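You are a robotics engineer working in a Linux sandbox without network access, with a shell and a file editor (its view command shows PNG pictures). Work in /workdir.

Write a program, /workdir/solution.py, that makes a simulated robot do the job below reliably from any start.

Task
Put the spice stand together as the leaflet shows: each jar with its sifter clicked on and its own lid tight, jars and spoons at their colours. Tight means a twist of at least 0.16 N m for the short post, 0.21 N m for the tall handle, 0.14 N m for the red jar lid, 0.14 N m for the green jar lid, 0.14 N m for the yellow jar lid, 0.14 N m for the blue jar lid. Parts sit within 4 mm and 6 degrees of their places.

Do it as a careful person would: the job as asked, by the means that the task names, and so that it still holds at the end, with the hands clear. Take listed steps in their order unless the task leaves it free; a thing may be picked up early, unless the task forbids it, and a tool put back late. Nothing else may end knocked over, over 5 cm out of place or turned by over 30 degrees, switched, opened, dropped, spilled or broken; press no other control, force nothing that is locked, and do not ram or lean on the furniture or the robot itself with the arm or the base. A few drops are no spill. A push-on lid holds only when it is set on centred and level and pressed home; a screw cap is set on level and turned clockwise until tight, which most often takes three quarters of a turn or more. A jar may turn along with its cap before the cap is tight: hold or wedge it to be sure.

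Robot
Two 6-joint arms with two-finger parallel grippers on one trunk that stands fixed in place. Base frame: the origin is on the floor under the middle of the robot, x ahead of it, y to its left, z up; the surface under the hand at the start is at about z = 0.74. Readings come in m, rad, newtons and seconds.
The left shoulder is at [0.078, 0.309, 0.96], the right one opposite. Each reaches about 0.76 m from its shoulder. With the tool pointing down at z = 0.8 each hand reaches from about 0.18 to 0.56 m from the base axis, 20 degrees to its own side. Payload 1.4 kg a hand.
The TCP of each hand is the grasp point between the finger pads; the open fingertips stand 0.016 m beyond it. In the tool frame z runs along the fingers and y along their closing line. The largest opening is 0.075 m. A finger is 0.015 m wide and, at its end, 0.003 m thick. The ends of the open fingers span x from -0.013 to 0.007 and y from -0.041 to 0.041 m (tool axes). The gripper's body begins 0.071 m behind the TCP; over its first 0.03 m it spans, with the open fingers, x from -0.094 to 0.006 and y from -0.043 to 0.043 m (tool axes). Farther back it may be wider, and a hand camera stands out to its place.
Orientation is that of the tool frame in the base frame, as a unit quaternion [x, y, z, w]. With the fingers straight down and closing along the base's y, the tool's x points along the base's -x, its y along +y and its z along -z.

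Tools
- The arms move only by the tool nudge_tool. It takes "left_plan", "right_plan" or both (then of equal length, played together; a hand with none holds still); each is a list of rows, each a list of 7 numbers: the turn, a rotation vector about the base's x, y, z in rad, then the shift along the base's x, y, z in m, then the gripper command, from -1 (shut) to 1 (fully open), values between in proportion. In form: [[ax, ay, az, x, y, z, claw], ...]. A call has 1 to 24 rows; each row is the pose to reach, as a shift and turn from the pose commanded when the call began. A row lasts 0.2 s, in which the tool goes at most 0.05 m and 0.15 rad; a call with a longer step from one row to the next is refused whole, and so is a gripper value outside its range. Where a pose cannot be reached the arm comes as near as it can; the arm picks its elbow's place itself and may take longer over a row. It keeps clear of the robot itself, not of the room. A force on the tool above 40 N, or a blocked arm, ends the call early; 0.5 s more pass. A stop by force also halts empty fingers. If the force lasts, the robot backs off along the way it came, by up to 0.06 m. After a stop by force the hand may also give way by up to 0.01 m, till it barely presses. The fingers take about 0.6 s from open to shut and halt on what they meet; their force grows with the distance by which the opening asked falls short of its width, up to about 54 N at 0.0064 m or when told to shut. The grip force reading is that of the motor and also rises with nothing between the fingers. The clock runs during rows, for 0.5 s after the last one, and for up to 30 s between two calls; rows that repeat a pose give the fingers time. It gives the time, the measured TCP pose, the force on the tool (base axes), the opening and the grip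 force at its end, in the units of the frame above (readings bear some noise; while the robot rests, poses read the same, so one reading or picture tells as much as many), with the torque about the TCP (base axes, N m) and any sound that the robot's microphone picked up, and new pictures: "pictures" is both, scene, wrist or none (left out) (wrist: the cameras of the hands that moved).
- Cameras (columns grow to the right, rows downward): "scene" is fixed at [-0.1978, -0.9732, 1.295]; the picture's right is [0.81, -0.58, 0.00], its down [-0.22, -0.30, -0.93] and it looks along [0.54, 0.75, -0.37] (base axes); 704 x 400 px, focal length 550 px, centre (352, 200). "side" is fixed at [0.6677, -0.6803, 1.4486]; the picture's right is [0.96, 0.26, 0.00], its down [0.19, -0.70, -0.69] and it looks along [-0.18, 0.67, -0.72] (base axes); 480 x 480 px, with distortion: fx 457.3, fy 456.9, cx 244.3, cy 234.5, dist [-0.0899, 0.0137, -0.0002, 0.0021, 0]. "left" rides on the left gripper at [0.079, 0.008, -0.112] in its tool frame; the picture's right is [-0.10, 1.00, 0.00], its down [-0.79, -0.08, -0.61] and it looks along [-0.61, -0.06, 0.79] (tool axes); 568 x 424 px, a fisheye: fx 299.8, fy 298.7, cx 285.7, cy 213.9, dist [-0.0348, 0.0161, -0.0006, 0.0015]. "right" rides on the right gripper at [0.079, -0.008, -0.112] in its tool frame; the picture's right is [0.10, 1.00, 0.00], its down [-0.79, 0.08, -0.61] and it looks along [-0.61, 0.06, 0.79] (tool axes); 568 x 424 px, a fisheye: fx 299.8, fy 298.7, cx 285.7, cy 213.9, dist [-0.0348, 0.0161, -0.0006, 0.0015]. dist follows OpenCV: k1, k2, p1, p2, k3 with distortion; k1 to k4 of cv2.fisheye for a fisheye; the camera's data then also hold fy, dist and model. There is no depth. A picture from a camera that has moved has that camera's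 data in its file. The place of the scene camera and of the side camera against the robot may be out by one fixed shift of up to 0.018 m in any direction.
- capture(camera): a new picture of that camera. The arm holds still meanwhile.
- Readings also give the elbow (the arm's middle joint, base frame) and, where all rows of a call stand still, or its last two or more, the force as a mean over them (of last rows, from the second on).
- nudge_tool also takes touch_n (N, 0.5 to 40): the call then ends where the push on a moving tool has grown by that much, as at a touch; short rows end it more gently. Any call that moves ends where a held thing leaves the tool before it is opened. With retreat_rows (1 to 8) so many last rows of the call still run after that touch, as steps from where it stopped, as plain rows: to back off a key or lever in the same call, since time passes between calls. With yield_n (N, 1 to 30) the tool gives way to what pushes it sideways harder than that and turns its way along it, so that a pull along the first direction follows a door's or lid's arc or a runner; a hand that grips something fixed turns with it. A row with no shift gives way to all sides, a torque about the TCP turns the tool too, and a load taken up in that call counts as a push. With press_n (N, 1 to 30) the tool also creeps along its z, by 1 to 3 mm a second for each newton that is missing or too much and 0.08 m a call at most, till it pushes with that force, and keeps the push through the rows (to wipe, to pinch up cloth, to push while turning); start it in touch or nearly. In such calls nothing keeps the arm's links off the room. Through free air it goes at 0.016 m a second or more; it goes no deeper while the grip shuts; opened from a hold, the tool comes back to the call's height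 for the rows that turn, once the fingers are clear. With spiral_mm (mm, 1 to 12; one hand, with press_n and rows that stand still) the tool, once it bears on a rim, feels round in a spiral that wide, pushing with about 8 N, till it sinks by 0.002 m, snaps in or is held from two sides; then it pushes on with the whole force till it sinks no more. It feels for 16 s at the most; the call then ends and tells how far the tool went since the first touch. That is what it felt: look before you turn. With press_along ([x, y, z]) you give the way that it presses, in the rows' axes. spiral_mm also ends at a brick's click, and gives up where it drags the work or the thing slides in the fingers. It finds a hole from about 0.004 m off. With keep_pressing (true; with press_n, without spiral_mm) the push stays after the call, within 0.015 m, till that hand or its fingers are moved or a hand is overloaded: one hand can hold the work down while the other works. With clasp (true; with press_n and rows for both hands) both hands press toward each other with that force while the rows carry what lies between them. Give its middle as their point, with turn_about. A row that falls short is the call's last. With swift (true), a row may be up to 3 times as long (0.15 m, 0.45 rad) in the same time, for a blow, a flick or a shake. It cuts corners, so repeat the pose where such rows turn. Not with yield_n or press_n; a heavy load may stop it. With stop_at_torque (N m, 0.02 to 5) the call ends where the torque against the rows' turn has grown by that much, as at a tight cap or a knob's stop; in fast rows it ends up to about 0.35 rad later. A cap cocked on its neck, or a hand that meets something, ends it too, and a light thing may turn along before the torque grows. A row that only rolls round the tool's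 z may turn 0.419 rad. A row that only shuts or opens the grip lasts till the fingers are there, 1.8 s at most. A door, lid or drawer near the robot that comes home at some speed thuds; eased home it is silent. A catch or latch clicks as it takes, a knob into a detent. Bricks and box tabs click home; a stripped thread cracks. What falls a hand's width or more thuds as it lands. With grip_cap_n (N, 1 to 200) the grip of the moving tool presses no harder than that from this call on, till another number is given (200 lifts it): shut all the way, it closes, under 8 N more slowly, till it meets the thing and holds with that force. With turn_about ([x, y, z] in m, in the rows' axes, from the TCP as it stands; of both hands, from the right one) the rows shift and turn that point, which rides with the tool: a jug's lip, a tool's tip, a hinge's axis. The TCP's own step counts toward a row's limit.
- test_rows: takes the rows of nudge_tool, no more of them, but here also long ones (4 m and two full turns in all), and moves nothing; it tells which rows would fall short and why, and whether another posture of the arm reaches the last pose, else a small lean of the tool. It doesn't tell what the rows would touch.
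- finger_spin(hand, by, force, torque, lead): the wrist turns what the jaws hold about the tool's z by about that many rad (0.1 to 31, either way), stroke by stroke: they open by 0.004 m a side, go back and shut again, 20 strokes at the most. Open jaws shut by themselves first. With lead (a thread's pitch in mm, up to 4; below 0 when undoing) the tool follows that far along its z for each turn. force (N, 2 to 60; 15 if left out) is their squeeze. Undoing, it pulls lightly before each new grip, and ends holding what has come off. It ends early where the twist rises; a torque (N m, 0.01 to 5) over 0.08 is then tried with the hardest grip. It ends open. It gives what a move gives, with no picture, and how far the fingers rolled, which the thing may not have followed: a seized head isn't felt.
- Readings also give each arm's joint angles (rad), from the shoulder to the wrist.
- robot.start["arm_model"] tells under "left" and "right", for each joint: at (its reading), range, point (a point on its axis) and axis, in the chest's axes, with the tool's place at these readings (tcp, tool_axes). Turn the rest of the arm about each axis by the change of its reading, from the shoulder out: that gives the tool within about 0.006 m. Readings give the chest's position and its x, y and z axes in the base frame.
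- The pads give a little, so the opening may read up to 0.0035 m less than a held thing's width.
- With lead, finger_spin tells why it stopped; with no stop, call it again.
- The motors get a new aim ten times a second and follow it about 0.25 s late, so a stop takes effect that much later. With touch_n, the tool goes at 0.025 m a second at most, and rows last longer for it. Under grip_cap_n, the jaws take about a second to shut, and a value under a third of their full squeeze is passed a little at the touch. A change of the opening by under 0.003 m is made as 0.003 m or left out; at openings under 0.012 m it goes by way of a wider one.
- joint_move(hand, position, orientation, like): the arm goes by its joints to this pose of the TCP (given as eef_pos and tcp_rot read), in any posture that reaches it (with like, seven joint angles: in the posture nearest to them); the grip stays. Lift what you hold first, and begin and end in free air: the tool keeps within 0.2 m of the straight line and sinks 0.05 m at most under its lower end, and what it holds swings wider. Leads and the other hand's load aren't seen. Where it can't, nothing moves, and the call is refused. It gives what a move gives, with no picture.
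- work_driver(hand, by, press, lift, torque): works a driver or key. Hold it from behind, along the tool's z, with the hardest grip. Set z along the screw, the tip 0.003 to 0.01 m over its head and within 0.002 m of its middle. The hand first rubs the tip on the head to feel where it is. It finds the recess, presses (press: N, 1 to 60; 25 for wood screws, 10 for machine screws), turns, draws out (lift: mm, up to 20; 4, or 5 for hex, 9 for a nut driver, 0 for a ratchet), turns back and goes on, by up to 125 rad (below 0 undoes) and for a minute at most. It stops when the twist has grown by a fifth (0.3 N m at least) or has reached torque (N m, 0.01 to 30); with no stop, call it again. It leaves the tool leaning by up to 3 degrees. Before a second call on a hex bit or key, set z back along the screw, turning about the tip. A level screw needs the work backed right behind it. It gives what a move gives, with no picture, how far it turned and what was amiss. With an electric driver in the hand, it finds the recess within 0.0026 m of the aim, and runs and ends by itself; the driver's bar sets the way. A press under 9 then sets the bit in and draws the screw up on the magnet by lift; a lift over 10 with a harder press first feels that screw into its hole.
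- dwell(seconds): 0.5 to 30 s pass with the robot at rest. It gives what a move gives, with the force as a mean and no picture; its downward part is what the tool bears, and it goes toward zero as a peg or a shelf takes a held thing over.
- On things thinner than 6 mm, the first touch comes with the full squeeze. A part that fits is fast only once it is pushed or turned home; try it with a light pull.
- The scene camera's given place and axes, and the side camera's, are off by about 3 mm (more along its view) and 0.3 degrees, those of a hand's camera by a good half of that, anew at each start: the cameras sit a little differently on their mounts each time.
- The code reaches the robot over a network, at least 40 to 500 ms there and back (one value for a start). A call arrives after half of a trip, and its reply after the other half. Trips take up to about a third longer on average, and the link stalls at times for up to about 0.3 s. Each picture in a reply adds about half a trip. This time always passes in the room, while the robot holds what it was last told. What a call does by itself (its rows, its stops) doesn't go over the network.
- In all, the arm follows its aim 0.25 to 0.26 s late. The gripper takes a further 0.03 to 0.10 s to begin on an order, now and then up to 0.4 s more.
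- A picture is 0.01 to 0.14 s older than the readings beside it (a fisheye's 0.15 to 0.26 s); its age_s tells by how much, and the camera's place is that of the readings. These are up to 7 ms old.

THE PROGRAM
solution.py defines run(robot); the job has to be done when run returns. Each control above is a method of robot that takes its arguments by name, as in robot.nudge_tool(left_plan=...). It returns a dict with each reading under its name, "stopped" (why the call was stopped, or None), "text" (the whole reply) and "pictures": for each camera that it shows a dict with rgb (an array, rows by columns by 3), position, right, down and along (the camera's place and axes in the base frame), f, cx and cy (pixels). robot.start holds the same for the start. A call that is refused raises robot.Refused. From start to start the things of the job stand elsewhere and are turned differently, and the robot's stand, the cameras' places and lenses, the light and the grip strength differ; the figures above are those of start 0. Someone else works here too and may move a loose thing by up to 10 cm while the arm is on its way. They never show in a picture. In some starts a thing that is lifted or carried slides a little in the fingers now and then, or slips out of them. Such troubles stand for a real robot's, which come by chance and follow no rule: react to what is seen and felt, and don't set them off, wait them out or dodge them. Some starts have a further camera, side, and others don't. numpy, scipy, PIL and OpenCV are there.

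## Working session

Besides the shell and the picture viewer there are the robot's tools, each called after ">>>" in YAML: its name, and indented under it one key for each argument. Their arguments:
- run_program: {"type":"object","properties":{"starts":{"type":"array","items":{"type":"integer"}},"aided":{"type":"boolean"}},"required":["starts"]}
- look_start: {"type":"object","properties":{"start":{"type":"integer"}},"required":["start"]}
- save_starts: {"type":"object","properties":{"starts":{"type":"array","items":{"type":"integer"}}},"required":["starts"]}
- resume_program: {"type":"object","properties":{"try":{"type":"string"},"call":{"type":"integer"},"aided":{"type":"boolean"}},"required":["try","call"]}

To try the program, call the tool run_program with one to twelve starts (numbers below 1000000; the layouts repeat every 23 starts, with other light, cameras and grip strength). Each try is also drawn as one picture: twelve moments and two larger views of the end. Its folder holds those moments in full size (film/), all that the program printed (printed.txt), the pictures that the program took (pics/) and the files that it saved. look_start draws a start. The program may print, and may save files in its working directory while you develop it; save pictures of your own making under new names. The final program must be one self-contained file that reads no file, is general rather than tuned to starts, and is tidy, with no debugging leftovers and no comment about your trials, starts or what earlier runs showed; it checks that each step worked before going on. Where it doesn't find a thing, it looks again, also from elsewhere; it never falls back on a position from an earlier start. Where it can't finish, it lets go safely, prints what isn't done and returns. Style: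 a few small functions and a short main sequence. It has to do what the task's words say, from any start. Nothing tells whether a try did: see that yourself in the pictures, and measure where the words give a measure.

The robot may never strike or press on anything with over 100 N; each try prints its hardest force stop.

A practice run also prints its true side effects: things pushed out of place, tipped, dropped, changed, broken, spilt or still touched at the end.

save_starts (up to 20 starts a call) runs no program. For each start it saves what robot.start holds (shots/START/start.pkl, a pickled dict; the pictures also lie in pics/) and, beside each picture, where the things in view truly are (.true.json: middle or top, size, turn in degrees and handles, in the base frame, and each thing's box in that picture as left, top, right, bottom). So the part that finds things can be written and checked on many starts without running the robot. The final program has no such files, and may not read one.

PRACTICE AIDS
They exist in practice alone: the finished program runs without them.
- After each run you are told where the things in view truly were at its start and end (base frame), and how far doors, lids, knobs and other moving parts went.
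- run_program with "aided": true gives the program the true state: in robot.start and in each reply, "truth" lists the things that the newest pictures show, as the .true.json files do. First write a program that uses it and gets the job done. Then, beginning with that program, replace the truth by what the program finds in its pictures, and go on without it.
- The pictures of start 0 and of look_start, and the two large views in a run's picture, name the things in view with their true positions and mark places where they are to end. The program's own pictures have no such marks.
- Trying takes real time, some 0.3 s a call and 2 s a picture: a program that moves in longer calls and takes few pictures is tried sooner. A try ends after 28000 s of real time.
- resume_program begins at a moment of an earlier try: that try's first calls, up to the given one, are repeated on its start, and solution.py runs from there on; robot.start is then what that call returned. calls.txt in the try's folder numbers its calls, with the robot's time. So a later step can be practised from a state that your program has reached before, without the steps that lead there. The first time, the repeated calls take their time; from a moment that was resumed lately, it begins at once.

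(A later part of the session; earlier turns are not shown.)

```bash
cd /workdir; cat dev/t_dry.py; cat dev/dry_all.sh; cat dev/hook.py
```

```text
"""the whole job on a kinematic stand-in, without pictures. Arguments: layouts (truth scenes) or checkpoints"""
import sys,time,pickle; sys.path[:0]=['/workdir/dev','/workdir']
import sol
from t_plan import *
OUT=[]; rnd=np.random.default_rng(0)
sol.DRAG=np.zeros(6); sol.BACKLASH=np.full(6,1e-9); sol.print=lambda *a: OUT.append('!!'+str(a[0]).replace('the ',''))
def send(self,aims,openings=None,pictures='none',**o):
    aims=np.clip(aims,*LIMITS.T); self.q=self.aim=aims[-1]
    if openings: self.opening=openings[-1]
    if own_gap(self.side,*arm_balls(self.side,aims,self.opening)).min()<-.003: OUT.append('BODY')
Arm.send=send; Arm.reset=lambda s:None
_push=Arm.push
def push(self,poses,forces,*a,**k):
    _push(self,poses,forces,*a,**k); self.q=self.aim=np.clip(ik(self.side,poses[-1])[0]-self.offset(self.q),*LIMITS.T); self.snapped|=bool(np.min(forces)<-26); self.n=getattr(self,'n',0)+1
Arm.push=push; Arm.force=np.zeros(3); Arm.moment=lambda s,a:.5*(s.n>4)
def jaws(self,o,f=None): self.opening=o; self.gap=o or getattr(self,'w',0)
Arm.jaws=jaws
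_reach=Cell.reach_for
def reach(self,arm,part,tool,width): arm.w=width; arm.n=0; _reach(self,arm,part,tool,width)
Cell.reach_for=reach
def look(self,arm,part,unseen=0): self.fresh.add(part); return 1.
Cell.look=look
def search(self):
    self.stale=False; self.tour()
    for p in self.scene.all: p.evidence=1
Cell.search=search; Arm.picture=lambda s:None
_pick=Cell.pick
def pick(self,m):
    _pick(self,m); a=m.arm; a.load.local=twist(rnd.normal(size=6)*[.005,.025,.005,.0007,0,.0007])@a.load.local
Cell.pick=pick
Fitter.probe=lambda s,arm,over,sp: arm.glide(over(FITS[arm.load.kind].rest*Z)) or True
def sits(s,arm,part,h):
    if h==3*MM: part.local=part.seat.copy()
    return True
Fitter.sits=sits
def stands(s,part):
    part.local=part.seat@about(Z,np.angle(complex(*part.local[:2,0]))); return True
Fitter.stands=stands
_swivel=Planner.swivel
def swivel(self,part):
    s=_swivel(self,part); OUT.append('{%s%.0f of %.0f w%.0f t%.0f}'%(s.arm.hand[0],s.span/DEG,part.skew/DEG,s.width*1e3,np.arccos(min(1,-s.tool[2,2]))/DEG)); return s
Planner.swivel=swivel
def desc(m,last=False): return '%s:%s PULL p%.0f'%(m.arm.hand[0],m.part.name,np.degrees(np.arccos(-(m.part.pose@m.tool)[2,2]))) if m.grip is None else describe(m,last)+('%s'%m.goal[:2,3].round(2) if m.part.kind=='base' else '')
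_carry=Cell.carry_out
def carry(self,m): OUT.append(desc(m)); _carry(self,m)
Cell.carry_out=carry
_next=Job.next_move
def nxt(self,part):
    m,last=_next(self,part)
    if last and V and (m.part.pose@m.tool)[2,2]>-.75: OUT.append(desc(m,True))
    return m,last
Job.next_move=nxt
_stroke=Planner.stroke
def stroke(self,part,*a):
    s=_stroke(self,part,*a)
    if part.seated and not a: OUT.append('(%s%.0f/%.0f)'%(s.arm.hand[0],s.span/DEG,np.arccos(min(1,-s.tool[2,2]))/DEG))
    return s
Planner.stroke=stroke
V=False
def dry(s):
    global rnd; OUT.clear(); t0=time.time()
    if s.isdigit():
        rnd=np.random.default_rng(int(s)); job=truth_job(int(s)%23,(1,int(s)//23%2))
        for a in job.arms: a.error[:6]=rnd.normal(size=6)*ARM_SPREAD[:6]
    else:
        job=pickle.load(open(f'/workdir/runs/{s}.pkl','rb'))[0]; job.fresh=set(); __import__('conv').convert(job,ARM_SPREAD)
    job.robot=type('R',(),{'Refused':ZeroDivisionError}); job.stale=False
    for a in job.arms: a.bias*=0
    for p in job.scene.all: p.evidence=1; p.shape=Shape(p.kind,p.colour); p.done|=p.lost and p.kind in('sifter','spoon')
    if not job.scene.post.seated: job.attempt(job.berth)
    for step in job.scene.steps:
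        OUT.append("|")
        if not all(p.done for p in step) and not job.complete(step): break
    job.attempt(job.park)
    out=[o for k,o in enumerate(OUT) if k==0 or o!=OUT[k-1]]
    print(s,*out,'MISSING' if (m:=[p.name for st in job.scene.steps for p in st if not p.done]) else '',*m,'%.0fs'%(time.time()-t0),flush=True)
if __name__=='__main__':
    for s in sys.argv[1:]: dry(s)
#!/bin/bash
# dry runs of the given layouts on two processes
cd /workdir; export OMP_NUM_THREADS=1 OPENBLAS_NUM_THREADS=1
echo ${@:-$(seq 0 22)} | tr ' ' '\n' | xargs -P2 -n1 python3 dev/t_way.py 2>&1 | sort -n > /tmp/dry.txt
"""development only: logging, overlays, checkpoints"""
import os,pickle,time,sys
import sol
from sol import *
cv2.setNumThreads(1)
np.set_printoptions(precision=1,suppress=True,linewidth=200)
class Counted:
    def __init__(s,robot,n=0): s._r=robot; s.Refused=robot.Refused; s.start=robot.start; s.n=n; s.last=robot.start; s.truth=robot.start.get('truth'); s.t=robot.start['time_s']
    def __getattr__(s,name):
        if name.startswith('_'): raise AttributeError(name)
        def call(**kw):
            if time.time()-T0>LIMIT: log('GAVE UP for time'); raise TimeoutError
            t0=time.time(); r=getattr(s._r,name)(**kw); CLOCK['pic' if r.get('pictures') else 'move']+=time.time()-t0; s.n+=1; s.last=r; s.t=r.get('time_s',s.t)
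            if r.get('truth') and r.get('pictures'): s.truth=r['truth']
            extra=[l for l in r['text'].split('\n') if l and not l.startswith(('left_','right_','chest','time_s','left j','right j')) and 'picture' not in l and 'stops so far' not in l and 'camera' not in l]
            if extra or r['stopped']: log('  robot:',r['stopped'] or '',*[l[:200] for l in extra if l not in str(r['stopped'])])
            return r
        return call
LIMIT=3*3600; ROBOT=None; CLOCK={'pic':0,'move':0}; T0=time.time()
import resource
def clock(): return 'real %.0f cpu %.0f pics %.0f moves %.0f MB %.0f'%(time.time()-T0,time.process_time(),CLOCK['pic'],CLOCK['move'],resource.getrusage(0).ru_maxrss/1024)
def log(*a): print(f'[{ROBOT.n} {ROBOT.t:.0f}s]',*a,flush=True)
def overlay(sc,v,sup,zoom=1.5):
    im=cv2.resize(v.rgb[...,::-1],None,fx=zoom,fy=zoom,interpolation=cv2.INTER_CUBIC)
    for p in sup:
        o=Outline(v,p,p.pose,sc.rods(but=p))
        if not len(o): continue
        off,f=o.edges()
        for u,g in zip(o.pixels,f&(abs(off)<1.3)): cv2.circle(im,tuple(((u+.5)*zoom*8-4).astype(int).tolist()),7,(255,255,0) if g else (255,0,255),-1,shift=3)
        cv2.putText(im,'%.2f'%sup[p],tuple((o.pixels.mean(0)*zoom).astype(int).tolist()),0,.4,(0,0,0),1)
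    return im
_absorb=Scene.absorb
def absorb(self,view,first=None):
    before=first.pose if first is not None and first.found else None
    sup=_absorb(self,view,first); os.makedirs('v',exist_ok=True)
    if first is not None or VERBOSE:
        im=overlay(self,view,sup); cv2.putText(im,f'{ROBOT.n} {first.name if first else ""}',(5,20),0,.7,(0,0,255),2)
        cv2.imwrite(f'v/{ROBOT.n:04d}.jpg',im,[1,85])
        if before is not None: log('  look',first.name,'%.2f'%sup.get(first,-1),'moved',(first.pose-before)[:3,3]*1e3,'%.1fdeg'%np.degrees(np.arccos(min(1,first.pose[:3,2]@before[:3,2]))),'low:',*[f'{p.name} {s:.2f}' for p,s in sup.items() if s<.5 and p is not first])
    return sup
VERBOSE=False
Scene.absorb=absorb
def checkpoint(cell,tag):
    rb=cell.robot; cell.robot=None
    keep=[(a.robot,a.reply) for a in cell.arms]
    for a in cell.arms: a.robot=a.reply=None
    pickle.dump((cell,ROBOT.n),open(f'ck_{tag}.pkl','wb'))
    for a,(r,p) in zip(cell.arms,keep): a.robot,a.reply=r,p
    cell.robot=rb
def begin(robot,ck=None):
    global ROBOT
    if ck:
        cell,n=pickle.load(open(f'/workdir/runs/{ck}.pkl','rb')); ROBOT=Counted(robot,n)
        for a in cell.arms: a.robot=ROBOT; a.read(robot.start)
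        cell.__class__=Job; cell.robot=ROBOT; cell.suspects=set(); cell.fresh=set()
        for p in cell.scene.all: p.shape=Shape(p.kind,p.colour); p.__dict__.setdefault('evidence',1)
        return cell
    ROBOT=Counted(robot); return Job(ROBOT)
def truth(name):
    return [t for t in (ROBOT.truth or []) if name in t['name']]
def describe(m):
    g=grips(m.part.kind,m.part.colour); T=m.part.pose@m.tool; ac=lambda c:np.degrees(np.arccos(min(1,c)))
    return '%s %s %s t%.0f p%.0f i%.0f -> %s %s'%(m.arm.hand[0],m.part.name,'PULL' if m.grip is None else 'h%.0f'%(g.points[m.grip][2]*1e3),ac(-m.tool[2,2])*np.sign(m.tool[2,0]),ac(-T[2,2]),np.degrees(np.arcsin(abs(T[2,1]))),'up' if m.goal[2,2]>.7 else 'lying',m.goal[:2,3].round(2).tolist())
def exerted(arm,at,moved=0):
    """force and torque about the point at, from the joints' deflection"""
    w=np.linalg.solve(screws(arm.side,arm.q).T,STIFFNESS*(arm.aim-arm.q-arm.bias-DRAG*moved))
    return w[3:],w[:3]-np.cross(at,w[3:])
def rel(arm,seat):
    D=inv(seat)@arm.load.pose; return 'at %s tilt %.1f'%(D[:3,3]*1e3,np.degrees(np.arccos(min(1,D[2,2]))))
_put_away=Job.put_away
def put_away(self,arm): log('PUT AWAY',arm.load.name); _put_away(self,arm)
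Job.put_away=put_away
_settle=Arm.settle
def settle(self,pose,point=np.zeros(3),*a,**kw):
    n=ROBOT.n; _settle(self,pose,point,*a,**kw); log('  settle',ROBOT.n-n,(apply(self.pose,point)-apply(pose,point))*1e3,'bias',self.bias*1e3,'spare %.2f'%ik(self.side,pose)[1])
Arm.settle=settle
def rims(sc,v,p):
    """median miss (mm, outward) of each rim and flank of a part"""
    o=Outline(v,p,p.pose,sc.rods(but=p),400); off,f=o.edges(5.); J=np.einsum('mi,mij->mj',o.normal,o.slope)[:,3:]; mm=off/norm(J)*1e3
    flank=abs(o.rows[:,5])>.5; key=np.c_[norm(o.rows[:,:2])*1e3,np.where(flank,-1,o.rows[:,2]*1e3),np.where(flank,np.sign(o.normal[:,0]),np.where(abs(J[:,2])>.4*norm(J),np.sign(J[:,2]),0))].round()
    return ' | '.join('r%d z%d %+d: %.1f (%d/%d)'%(*k,np.median(mm[m&f]) if (m&f).any() else 9,(m&f).sum(),m.sum()) for k in np.unique(key,axis=0) for m in [(key==k).all(1)] if m.sum()>2)
def orbit(c,arm,p,views):
    for yaw,pitch,roll,d in views:
        h=np.arctan2(*(p.middle-shoulder(arm.side))[1::-1])+yaw; T=tool_pose(p.middle,h,pitch,roll)@shift(-d*Z)
        if ik(arm.side,T)[1]<.05: log('no',yaw,pitch,roll); continue
        c.travel(arm,T); v=arm.picture(); c.scene.absorb(v,p); print('   ',rims(c.scene,v,p))
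_push=Arm.push
def push(self,poses,force,*a,**kw):
    why=_push(self,poses,force,*a,**kw); T=poses[-1]; pt=self.load.local[:3,3] if self.load else np.zeros(3)
    if self.load: log('  push at',(inv(self.load.place)@self.load.pose)[:3,3]*1e3,'F',self.reply[self.hand+'_force'])
    else: log('  push',np.atleast_2d(force)[-1].round(0),'off',(apply(self.pose,pt)-apply(T,pt))*1e3,'rot',np.degrees(rotvec(self.pose@inv(T))),'F',self.reply[self.hand+'_force'],'Mz %.2f'%self.reply[self.hand+'_moment'][2],'axis %.2f'%self.moment(apply(self.pose,a[0] if a else pt)))
    return why
Arm.push=push
def brief(*names):
    return ' '.join('%s %s z%s yaw %s tilt %s;'%(t['name'],t['centre'][:2],t['foot_top_z'],t['yaw'],t['tilt']) for n in names for t in truth(n))
_find=Scene.find
def find(self,part,views,area,*a):
    e,pose=_find(self,part,views,area,*a); m=apply(pose,part.height/2*Z)
    if part.kind in('post','handle') or part.parent or e<.45: log('  find',part.name,'%.2f'%e,m[:2].round(3).tolist(),'axis %.0f'%np.degrees(np.arctan2(pose[1,2],pose[0,2])) if pose[2,2]<.7 else 'up',len(views))
    return e,pose
Scene.find=find

_next=Job.next_move
def next_move(self,part):
    m,last=_next(self,part); last and log('MOVE',describe(m)); return m,last
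Job.next_move=next_move
_stroke=Planner.stroke
def stroke(self,part,*a):
    s=_stroke(self,part,*a)
    if part.seated: log('STROKE',part.name,s.arm.hand,'span %.0f tilt %.0f cost %.1f'%(np.degrees(s.span),np.degrees(np.arccos(min(1,-s.tool[2,2]))),s.cost))
    return s
Planner.stroke=stroke
_mount=Job.mount
def mount(self,part):
    log('MOUNT',part.name,clock())
    if CHECK: checkpoint(self,'%04d'%ROBOT.n)
    try: _mount(self,part)
    except (Trouble,self.robot.Refused) as e: raise
    log('DONE',part.name)
Job.mount=mount
CHECK=True
sol.print=lambda *a: log('TROUBLE',*a)
_jaws=Arm.jaws
def jaws(self,opening,force=None):
    _jaws(self,opening,force)
    if opening==0: log('  grip %.1f F %.0f'%(self.gap*1e3,self.reply[self.hand+'_grasp_force']))
Arm.jaws=jaws
_search=Cell.search
def search(self):
    log('SEARCH'); _search(self); log('  lost:',[p.name for p in self.scene.all if not p.found])
Cell.search=search
_sits=Fitter.sits
def sits(self,arm,part,height):
    ok=_sits(self,arm,part,height)
    m=inv(part.seat)@part.local; log('CONFIRM',part.name,m[:3,3]*1e3,'tilt %.1f'%np.degrees(np.arccos(min(1,m[2,2]))),'' if ok else 'BAD'); return ok
Fitter.sits=sits
_carry=Cell.carry_out
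def carry_out(self,m): log('CARRY',describe(m)); _carry(self,m)
Cell.carry_out=carry_out
_wander=Way.wander
def wander(self):
    t=time.time(); c=_wander(self); log('  wander',c and len(c),'%.1fs'%(time.time()-t)); return c
Way.wander=wander
def whole(robot,ck=None,steps=7,extra=None):
    """the job, from a checkpoint on; ends at the first part that is given up"""
    job=begin(robot,ck)
    if not ck: job.attempt(job.survey); log('SURVEY',[p.name for p in job.scene.all if not p.found],*['%s %.2f'%(p.kind,p.evidence) for p in job.scene.all],clock()); checkpoint(job,'%04ds'%ROBOT.n)
    if extra: job.attempt(extra,job)
    if steps and not job.scene.post.seated: job.attempt(job.berth)
    for step in job.scene.steps[:steps]:
        if not all(p.done for p in step) and not job.complete(step): log('GAVE UP',*[p.name for p in step if not p.done]); break
    job.leave(); log('END',clock())
START=int(os.getcwd().split('start')[-1]) if 'start' in os.getcwd() else -1

import builtins,io
_out=[]
def quiet(fn):
    """keeps the log in log.txt, so that the tool's reply stays short"""
    def run(robot):
        f=open('log.txt','w'); old=sys.stdout; sys.stdout=f
        try: fn(robot)
        except TimeoutError: pass
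        finally: sys.stdout=old; f.close(); print(*[l[:110] for l in open('log.txt') if 'TROUBLE' in l or 'GAVE' in l or 'END' in l][-12:],sep='')
    return run

def true_skew(part):
    t,p=truth(part.colour+' measuring'),truth('holder plate')
    return 'true %.0f tilt %s'%((p[0]['yaw']+180+90*COLOURS.index(part.colour)-t[0]['yaw']+180)%360-180,t[0]['tilt']) if t and p else ''
_close=Cell.close_views
def close_views(self,part):
    views=_close(self,part)
    if part.kind=='spoon':
        rb=self.robot; self.robot=None; keep=[(a.robot,a.reply) for a in self.arms]
        for a in self.arms: a.robot=a.reply=None
        pickle.dump((self,part,views,true_skew(part)),open('sp_%04d.pkl'%ROBOT.n,'wb'))
        for a,(r,p) in zip(self.arms,keep): a.robot,a.reply=r,p
        self.robot=rb
    return views
Cell.close_views=close_views
_stands=Fitter.stands
def stands(self,part):
    ok=_stands(self,part); m=inv(part.seat)@part.local
    log('STANDS',part.name,m[:3,3]*1e3,'tilt %.1f skew %.1f'%(np.degrees(np.arccos(min(1,m[2,2]))),part.skew/DEG),true_skew(part),'' if ok else 'BAD'); return ok
Fitter.stands=stands
_swivel=Planner.swivel
def swivel(self,part):
    s=_swivel(self,part); log('SWIVEL',part.name,s.arm.hand,'width %.0f span %.0f tilt %.0f cost %.1f'%(s.width*1e3,s.span/DEG,np.degrees(np.arccos(min(1,-s.tool[2,2]))),s.cost)); return s
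Planner.swivel=swivel
_let_go=Cell.let_go
def let_go(self,arm,width):
    _let_go(self,arm,width)
    for p in self.scene.spoons:
        if p.socketed and not p.done and norm(p.middle-arm.pose[:3,3])<.13: log('  let go',p.name,'skew %.1f'%(p.skew/DEG))
Cell.let_go=let_go
```

```bash
cd /workdir; cat src/g_hands.py; cat dev/t_plan.py; cat dev/t_way.py
```

```text
# ---------------------------------------------------------------- looking and handling

PARK = (0.24, 0.34, 1.0, 0, 0, 0)       # x, y to the arm's own side, z, heading from outward, pitch, roll
LOOKOUTS = [(0.28, 0.20, 1.00, 0, 0, 0), (0.38, 0.29, 1.02, 0, 0.35, 0.5), (0.48, 0.22, 1.00, 0, 0.55, -0.4),
            (0.48, 0.08, 0.99, 0, 0.5, 0.3), (0.37, 0.03, 0.98, -0.5, 0.35, -0.3), (0.27, 0.06, 0.99, 0, 0.05, 0.9),
            (0.38, 0.16, 0.97, 1.0, 0.35, 0), (0.38, 0.16, 0.97, -0.8, 0.3, -0.6)]


def lookout(arm, x, y, z, yaw, pitch, roll):
    heading = np.arctan2(y - 0.3, x - 0.06) + yaw
    return tool_pose([x, arm.side * y, z], arm.side * heading, pitch, arm.side * roll)


class Cell:
    """The two arms, what they know of the table, and what they can do on it."""

    def __init__(self, robot):
        self.robot, self.arms = robot, [Arm(robot, hand) for hand in ("left", "right")]
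        self.scene = Scene(self.arms)
        self.planner = Planner(self.scene)
        self.core, self.tours = self.planner.hull, 0
        self.suspects, self.fresh, self.stale, self.upset = set(), set(), False, False

    def tour(self):
        """Pictures of the table from both hands, each time from somewhat different places."""
        views = []
        for arm in self.arms:
            for place in [] if arm.load else LOOKOUTS:
                whim = self.planner.random.uniform(-1, 1, 6) * [0.03, 0.03, 0.01, 0.2, 0.05, 0.3] * (self.tours > 0)
                pose = lookout(arm, *(place + whim))
                q, spare = ik(arm.side, pose)
                if spare > 0.05 and self.planner.gap(arm, q[None], OPEN)[0] > 0.015:
                    self.travel(arm, pose)
                    views.append(arm.picture())
        self.tours += 1
        return views

    def survey(self):
        """Looks the table over, calibrates the arms and finds the parts."""
        scene, planner = self.scene, self.planner
        for arm in self.arms:
            arm.reset()
        views = self.tour()
        scene.calibrate(views)
        for count in (10, 18, 20):
            for part in scene.all[:count]:
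                if part.lost:
                    self.find(part, views)
            for view in views:
                scene.absorb(view)
            if not scene.known:
                raise Trouble("no part is in sight")
            planner.hull = patch(scene.known)
            self.core = patch([part for part in scene.known if part.round])
        if scene.plate.found:
            planner.taboo.append((scene.plate.middle, 0.1))
        for _ in range(3):
            if any(part.lost for part in scene.all if part.kind not in ("spoon", "sifter")):
                self.search()

    def search(self):
        """Looks the table over again for parts that are missing, have moved, or have not been seen clearly."""
        self.stale = False
        views = self.tour()
        shares = {part: 0 for part in self.scene.all if part.lost and part.parent not in (None, *self.arms)}
        for part in shares:
            part.lost = False
        for view in views:
            for part, share in self.scene.absorb(view).items():
                shares[part] = max(share, shares.get(part, 0))
        for part in self.scene.known:
            part.lost = shares.get(part, 1) < 0.5 and not part.seated
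        for part in self.scene.all:
            if part.vague and all(part is not arm.load for arm in self.arms):
                self.find(part, views)

    def find(self, part, views):
        """Finds a part in the pictures, unless an earlier find was clearer. A mounted plate stands for the base."""
        if part.wooden:
            return self.find_wooden(part, views)
        scene = self.scene
        sought = scene.plate if part is scene.base and scene.plate.seated else part
        evidence, pose = scene.find(sought, views, outside(self.planner.hull, GRID).max(-1) < 0.13)
        if sought is not part:
            pose = pose @ inv(sought.pose) @ part.pose
            pose = scene.table.spot(pose[:3, 3], rotvec(pose)[2])
        if evidence > max(part.evidence * (not part.lost), 0.27) or (part.lost and not part.socketed):
            scene.put(part, pose, scene.table, sigma(4, 3, 3, 3) if part.kind == "plate" else sigma(0.2, 4, 3, 0.2))
            part.evidence, part.lost = evidence, evidence < (0.5 if part.kind == "sifter" else 0.27)

    def find_wooden(self, part, views):
        """Wood is hard to tell from the table: looks closely at one likely place after another, the old one first."""
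        scene, old, ruled_out, views = self.scene, (part.parent, part.local), [], list(views)
        areas = [outside(self.core, GRID).max(-1) < 0.13] * 5 + [outside(self.planner.hull, GRID).max(-1) < 0.05] * 2
        if part.parent not in (None, *self.arms):
            areas = [around(part.middle, 0.13)] * 2 + areas[2:]
        if part.parent is scene.table and self.examine(part, scene.settled(part, part.pose), views):
            return
        for area in areas:
            for place in ruled_out:
                area = area & ~around(place, 0.025)
            _, pose = scene.find(part, views, area, ruled_out)
            if self.examine(part, pose, views):
                return
            ruled_out.append(apply(pose, part.height / 2 * Z))
        part.parent, part.local = old

    def close_views(self, part):
        """Pictures of a part from three sides. They are taken in for all else, while this part counts as lost."""
        views = []
        for arm, tool in self.planner.vantages(part, 3):
            self.travel(arm, tool)
            views.append(arm.picture())
        part.lost = True
        for view in views:
            self.notice(view)
        return views

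    def examine(self, part, pose, views):
        """Whether close pictures, which are added to the views, show a wooden part at about this place."""
        scene = self.scene
        scene.put(part, pose, scene.table, sigma(0.2, 6, 8, 0.2))
        middle, close = shift(part.middle), self.close_views(part)
        views += close
        poses = [pose, middle @ about(Z, np.pi) @ inv(middle) @ pose,
                 scene.find(part, close, around(middle[:3, 3], 0.03))[1]]
        pose = scene.best_fit(part, poses, close, (sigma(0, 6, 8, 0), sigma(0, 2, 2, 0)))
        scene.put(part, scene.settled(part, pose), scene.table, sigma(0.2, 4, 3, 0.2))
        support = sum(scene.absorb(view, part).get(part, 0.42) - 0.52 for view in close)
        part.evidence, part.lost = 1, support <= 0 or scene.overlaps(part, part.pose)
        return not part.lost

    def parking(self, arm):
        """The pose in which a hand waits; its load keeps its tilt."""
        pose = lookout(arm, *PARK)
        if not arm.load:
            return pose
        spots = shift(pose[:3, 3] + np.outer([0.03, 0.09, 0.15], X))
        poses = (spots[:, None] @ SPINS @ frame(arm.pose[:3, :3])).reshape(-1, 4, 4)
        q, spare = ik(arm.side, poses)
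        unfit = (spare < 0.1) | (self.planner.gap(arm, q, arm.gap) < 0.02)
        return poses[(norm(q - ik(arm.side, pose)[0]) + 99 * unfit).argmin()]

    def travel(self, arm, pose):
        """Takes a hand to a pose by a free way, with the other arm out of it."""
        for other in self.arms:
            if other is not arm and stride(other.pose, parked := self.parking(other)) > 1 + bool(other.load):
                other.drive(Way(self.planner, other, ik(other.side, parked)[0]).path())
        arm.drive(Way(self.planner, arm, ik(arm.side, pose)[0]).path())

    def notice(self, view, first=None):
        """Takes in a picture, and notes loose parts that seem gone."""
        support = self.scene.absorb(view, first)
        gone = {part for part, share in support.items() if share < 0.25 and part.parent is self.scene.table
                and norm(part.middle - view.tool[:3, 3]) < (0.35 if part.kind in ("jar", "base") else 0.15)}
        self.stale |= not gone <= self.suspects
        self.suspects |= gone
        self.fresh |= support.keys()
        return support

    def look(self, arm, part, unseen=0):
        """Takes a picture. Gives the share of this part's edges that are where they should be."""
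        if arm.load:
            self.scene.loosen(arm.load, np.array([0.15, 0.3, 0.15, 0.3, 0.1, 0.3]) * np.repeat([DEG, MM], 3), arm.pose)
        return self.notice(arm.picture(), part).get(part, unseen)

    def inspect(self, part, good=lambda: True):
        """Looks at a part from up to three sides, till it is seen well. Gives the best share of its edges found."""
        seen = 0
        for arm, tool in self.planner.vantages(part, 3):
            self.travel(arm, tool)
            if part.seated:
                self.scene.jostle(part)
            seen = max(seen, share := self.look(arm, part))
            if share >= 0.5 and good():
                break
        return seen

    def watch(self, arm, pose):
        """Looks for each loose jar that could have been moved to where the hand is going."""
        centres, radii = arm_balls(arm.side, ik(arm.side, pose)[0], OPEN)
        low = centres[centres[:, 2] - radii < SKY - 0.01]
        for jar in self.scene.jars if len(low) and getattr(arm.load, "kind", None) != "jar" else []:
            if jar.found and jar.loose and jar not in self.fresh and jar.distance(low).min() < 0.11:
                for _, tool in self.planner.vantages(jar, 1, [arm]):
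                    self.travel(arm, tool)
                    self.look(arm, jar)

    def descend(self, arm, part, pose):
        """Comes down to the pose that the function gives, once a look from above has shown that all is as it was."""
        seen, self.fresh = 0, set()
        for rise in self.planner.descent(arm, pose()):
            self.travel(arm, shift(rise * Z) @ pose())
            seen = self.check_load(arm) if arm.load else self.look(arm, part)
            if rise:
                self.watch(arm, pose() @ shift(0.03 * Z))
            if self.stale:
                raise Trouble("something has been moved")
        return seen

    def opening(self, arm, part, tool, width):
        """The widest useful opening that keeps the fingers off the neighbours."""
        others = [other for other in self.scene.known if other is not part]
        q = ik(arm.side, tool @ shift(np.outer([0, -0.02, -0.04], Z)))[0]
        for play in (0.012, 0.008):
            gaps = self.planner.part_gaps(others, *arm_balls(arm.side, q, min(width + 2 * play, OPEN)))
            if gaps.min() > 3 * MM and aim_gap(arm, q, width + 2 * play).min() > 0:
                return min(width + 2 * play, OPEN)
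        return width + 2 * PLAY

    def reach_for(self, arm, part, tool, width):
        """Brings the open fingers round a part, looking at it on the way. Where the closing line slants,
        they narrow step by step to stay over the table, and close gently, the upper one first."""
        arm.opening = self.opening(arm, part, part.pose @ tool, width)
        for inspected in (False, True):
            seen = self.descend(arm, part, lambda: part.pose @ tool @ shift(-0.06 * Z))
            arm.glide(part.pose @ tool @ shift(-0.02 * Z))
            if self.look(arm, part, seen) >= 0.36 or inspected:
                break
            arm.glide(arm.pose @ shift(-0.04 * Z))
            if self.inspect(part) < 0.36:
                part.lost = not part.seated
                raise Trouble(f"the {part.name} is not where it was")
        pose = part.pose @ tool
        short, slant = pose @ shift(-self.planner.shortfall(arm, pose, width) * Z), pose[2, 1]
        if abs(slant) < 0.15:
            arm.settle(short, within=1.3 * MM)
            return
        arm.settle(pose @ shift(-0.02 * Z), within=2 * MM)
        arm.jaws(width + 2 * PLAY)
        arm.settle(short @ shift(-0.003 * Z), within=1.3 * MM)
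        self.look(arm, part)
        arm.jaws(width + 1.2 * PLAY)
        arm.settle(part.pose @ tool @ shift(-np.sign(slant) * MM * Y), within=1.3 * MM)
        arm.jaws(0, 6)

    def pick(self, move):
        """Takes a part and lifts it."""
        arm, part, scene = move.arm, move.part, self.scene
        ways = grips(part.kind, part.colour)
        width, point = ways.widths[move.grip], ways.points[move.grip]
        self.reach_for(arm, part, move.tool, width)
        arm.jaws(0, GRIPS[part.kind][3])
        if not -4.5 * MM < arm.gap - width < 3 * MM:
            self.stale = True
            raise Trouble(f"the fingers missed the {part.name}")
        arm.origin, local = part.pose, inv(arm.pose) @ part.pose
        axis, point = local[:3, 2], apply(local, point)
        square = frame(turn(np.cross(axis, unit(axis * [1, 0, 1]))))
        local = shift(point * [1, 0, 1]) @ square @ shift(-point) @ local
        doubt = np.array([0.7, 1, 0.7, 0.8, 0.3, 0.8] if part.round and not part.lying else [1, 2, 1, 1.5, 0.3, 1.5])
        scene.put(part, arm.pose @ local, arm, doubt * np.repeat([DEG, MM], 3), arm.pose @ shift(point))
        if not part.round:
            scene.loosen(part, sigma(0, 5, 0, 0), part.pose @ shift(ways.points[move.grip]))
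        arm.load, arm.width, part.seated = part, width, False
        arm.glide(shift(0.03 * Z) @ arm.pose, 0.3)
        self.check_load(arm)

    def check_load(self, arm):
        """Measures how a part sits in the fingers, and notices if it has left them."""
        part = arm.load
        seen = self.look(arm, part, 0.4)
        if arm.gap < arm.width - 5 * MM:
            arm.load, part.lost, self.stale = None, True, True
            raise Trouble(f"the {part.name} has left the fingers")
        return seen

    def let_go(self, arm, width):
        """Opens the fingers and draws them back."""
        arm.jaws(min(width + 2 * PLAY, OPEN))
        arm.load, arm.bias = None, arm.bias * 0
        arm.glide(arm.pose @ shift(-0.05 * Z), 0.3)

    def spins(self, arm, goal, rise):
        """The tool poses, in the goal's frame, in which the held part could be brought there, and their costs."""
        part = arm.load
        tools = (SPINS if part.spins(goal) else about(Z, np.arange(-1, 2) * 0.1 * (goal[2, 2] > 0.7))) @ inv(part.local)
        costs = self.planner.rate(arm, part, goal @ tools, np.full(len(tools), arm.width), rise, np.inf, 0, 3 * MM)
        return tools, np.minimum(costs, 99)

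    def spin_for(self, arm, goal, rise):
        tools, costs = self.spins(arm, goal, rise)
        if costs.min() == 99:
            raise Trouble(f"the {arm.load.name} cannot be put there as it is held")
        return tools[costs.argmin()]

    @staticmethod
    def fitted(arm, tool):
        """The tool pose nearest to this one that puts the held part exactly on the goal's axis."""
        D = tool @ arm.load.local
        return about(Z, np.arctan2(D[1, 0] - D[0, 1], D[0, 0] + D[1, 1])) @ inv(arm.load.local)

    def set_down(self, arm, goal, over=0):
        """Puts the held part on the table, or lets go of it a little over it."""
        part, scene = arm.load, self.scene
        tool = self.spin_for(arm, shift(over * Z) @ goal, 0.03)
        self.descend(arm, part, lambda: shift((over + 0.03) * Z) @ goal @ self.fitted(arm, tool))
        goal = shift((over + (scene.settled(part, goal) - goal)[2, 3]) * Z) @ goal
        arm.glide(shift(0.004 * Z) @ goal @ self.fitted(arm, tool), 0.3)
        arm.push([shift(-0.001 * Z) @ goal @ self.fitted(arm, tool)], -2.0 * Z)
        arm.relax()
        scene.put(part, scene.settled(part, part.pose), scene.table, sigma(0.2, 5, 3, 0.2))
        self.let_go(arm, arm.width)
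        self.stale |= self.look(arm, part) < 0.36

    def draw(self, move, force):
        """Slides a part that the hand grips or bears on along the table, and notes where it should then be."""
        arm, part, start = move.arm, move.part, move.arm.pose
        step = (move.goal - part.pose)[:3, 3] * [1, 1, 0]
        poses = between(start, shift(step) @ start, int(norm(step) / (4 * MM)) + 1)
        stopped = arm.push(poses, force[0] * unit(step) - force[1] * Z)
        arm.relax()
        gone = shift((arm.pose - start)[:3, 3] * [1, 1, 0])
        self.scene.put(part, gone @ part.pose, self.scene.table, sigma(0.1, 5, 4, 0.1))
        if stopped:
            raise Trouble(f"the {part.name} does not slide")

    def slide_base(self, move):
        """Slides the base by its stud."""
        arm, width = move.arm, grips("base", None).widths[move.grip]
        self.reach_for(arm, move.part, move.tool, width)
        arm.jaws(0, GRIPS["base"][3])
        if abs(arm.gap - width) > 4.5 * MM:
            raise Trouble("the fingers missed the stud of the base")
        self.draw(move, (5, -1))
        self.let_go(arm, width)
        self.stale |= self.look(arm, move.part) < 0.5

    def pull(self, move):
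        """Draws a part that is too far off to be gripped nearer with the fingertips."""
        arm, part = move.arm, move.part
        arm.jaws(0, GRIPS["press"][3])
        step = move.goal @ inv(part.pose)
        self.descend(arm, part, lambda: shift(0.015 * Z) @ step @ part.pose @ move.tool)
        for rise in (0.014, 0.009):
            arm.settle(shift(rise * Z) @ part.pose @ move.tool, within=2 * MM)
            self.look(arm, part)
        arm.push([shift(-0.004 * Z) @ part.pose @ move.tool], -3 * Z, 16 * MM * Z)
        self.draw(move, (1.5, 3))
        arm.glide(shift(0.03 * Z) @ arm.pose)
        arm.jaws(OPEN)
        self.stale |= self.look(arm, part) < 0.5

    def carry_out(self, move):
        """Brings a part to another place on the table."""
        if move.part is self.scene.base:
            self.slide_base(move)
        elif move.grip is None:
            self.pull(move)
        else:
            self.pick(move)
            self.set_down(move.arm, move.goal)
import sys,time; sys.path[:0]=['/workdir/dev','/workdir']
from sol import *
from tools_truth import things,start
from t_find import short
cv2.setNumThreads(1)
class R:
    def __init__(s,st): s.start=st
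Z0=sigma(0,0,0,0)
def truth_job(s,flip=(0,0)):
    job=Job(R(start(s))); sc=job.scene
    th=things(s); base=[t for t in th if 'base' in t['name']][0]
    for t in th:
        n=short(t['name']); p=[p for p in sc.all if p.name==n and not p.parent][0]; yaw=np.radians(t['yaw']); c=np.array(t['centre'])
        if p.kind=='spoon':
            yaw+=np.pi/2
            if polar(1,yaw)@(c-base['centre'])<0: yaw+=np.pi
        if p.kind=='handle': yaw+=np.pi/2+np.pi*flip[1]
        if p.kind=='post': yaw+=np.pi*flip[0]
        sc.put(p,sc.table.spot(c,yaw)@shift(12*MM*Z*(p.kind=='plate'))@p.rest(p.long),sc.table,Z0)
    d=polar(1,np.radians(base['yaw']+90)); side=np.array([d[1],-d[0],0])
    todo=[(sc.lids[1],(-.12,.25),side),(sc.lids[2],(-.02,.26),side)]+[(p,o,d) for p,o in zip([p for p in sc.sifters if not p.parent],((0,-.13),(.07,-.12),(-.1,-.1)))]
    for p,off,way in todo:
        for k in range(20):
            c=base['centre']+d*off[0]+side*off[1]+way*.005*k
            if min(o.distance(np.array([[c[0],c[1],.745]]))[0] for o in sc.known)>p.radius+.012: break
        sc.put(p,sc.table.spot(c),sc.table,Z0)
    job.planner.hull=patch(sc.known); job.planner.taboo.append((sc.plate.middle,.12)); return job
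def describe(m,last):
    g=grips(m.part.kind,m.part.colour); T=m.part.pose@m.tool
    return '%s:%s h%.0f t%.0f p%.0f%s%s'%(m.arm.hand[0],m.part.name,g.points[m.grip][2]*1e3,np.degrees(np.arccos(min(1,-m.tool[2,2])))*np.sign(m.tool[2,0]),np.degrees(np.arccos(min(1,-T[2,2]))),' i%.0f'%np.degrees(np.arcsin(abs(T[2,1]))) if abs(T[2,1])>.15 else '','' if last else '>up' if m.goal[2,2]>.7 else '>ly')
def simulate(job,part):
    out=[]; sc=job.scene
    for k in range(8):
        try: m,last=job.next_move(part)
        except Trouble: out.append('STUCK:'+part.name); break
        if not last or part.kind in('post','handle','spoon') or (m.part.pose@m.tool)[2,2]>-.8: out.append(describe(m,last))
        if last: break
        sc.put(m.part,m.goal,sc.table,Z0)
    else: out.append('LOOP')
    sc.put(part,part.place@shift(FITS[part.kind].rest*Z*(part.kind!='spoon')),part.holder,Z0); part.seated=True
    if part.kind in THREADS or part.kind=='sifter':
        s=job.planner.stroke(part) if part.kind!='sifter' else job.planner.stroke(part,'press',[0])
        out.append('NOSTROKE' if s.cost==np.inf else '(%s%.0f/%.0f)'%(s.arm.hand[0],np.degrees(s.span),np.degrees(np.arccos(min(1,-s.tool[2,2])))))
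    sc.put(part,part.place,part.holder,Z0); part.done=True
    return out
if __name__=='__main__':
    for s in map(int,sys.argv[1:]):
        job=truth_job(s); t0=time.time(); out=[]
        for step in job.scene.steps:
            w=list(step)
            while w: w.sort(key=job.ease); out+=simulate(job,w.pop(0))
            out.append('|')
        print(s,job.scene.base.middle[:2].round(2),*out,'%.0fs'%(time.time()-t0),flush=True)
"""dry run that saves the state at each planning failure to /tmp/fail_LAYOUT_K.pkl"""
import sys; sys.path[:0]=['/workdir/dev','/workdir']
from t_dry import *
import t_dry,traceback
K=[0]; S=['']
def dump(kind,*obj):
    job=JOB[0]; rb=job.robot; job.robot=None; keep=[(a.robot,a.reply) for a in job.arms]
    for a in job.arms: a.robot=a.reply=None
    pickle.dump((job,*obj),open(f'/tmp/fail/{S[0]}_{K[0]}_{kind}.pkl','wb')); K[0]+=1
    job.robot=rb
    for a,(r,p) in zip(job.arms,keep): a.robot,a.reply=r,p
JOB=[None]; _att=Job.attempt
def att(self,*a): JOB[0]=self; return _att(self,*a)
Job.attempt=att
_way=Way.path
def way(self):
    try: return _way(self)
    except Trouble:
        if K[0]<4: dump('way',self.arm,self.ends[1],[f.name for f in traceback.extract_stack()][-7:-1])
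        raise
Way.path=way
_wander=Way.wander
def wander(self):
    t=time.time(); c=_wander(self); OUT.append('~%s/%.1fs'%(c and len(c),time.time()-t)); return c
Way.wander=wander
_nm=Job.next_move
def nm(self,part):
    try: return _nm(self,part)
    except Trouble:
        if self.planner.whim==0: dump('move',part)
        raise
Job.next_move=nm
_b=Planner.berth
def b(self):
    m=_b(self)
    if m is None and self.whim==0: dump('berth')
    return m
Planner.berth=b
_send=Arm.send
def send(self,aims,*a,**k):
    n=len(OUT); _send(self,aims,*a,**k)
    if len(OUT)>n: OUT[-1]='BODY(%s,%.0f)'%('>'.join(f.name for f in traceback.extract_stack()[-6:-1]),1e3*own_gap(self.side,*arm_balls(self.side,np.array(aims),self.opening)).min())
Arm.send=send
import os; os.makedirs('/tmp/fail',exist_ok=True)
for s in sys.argv[1:]: S[0]=s; K[0]=0; dry(s)
```

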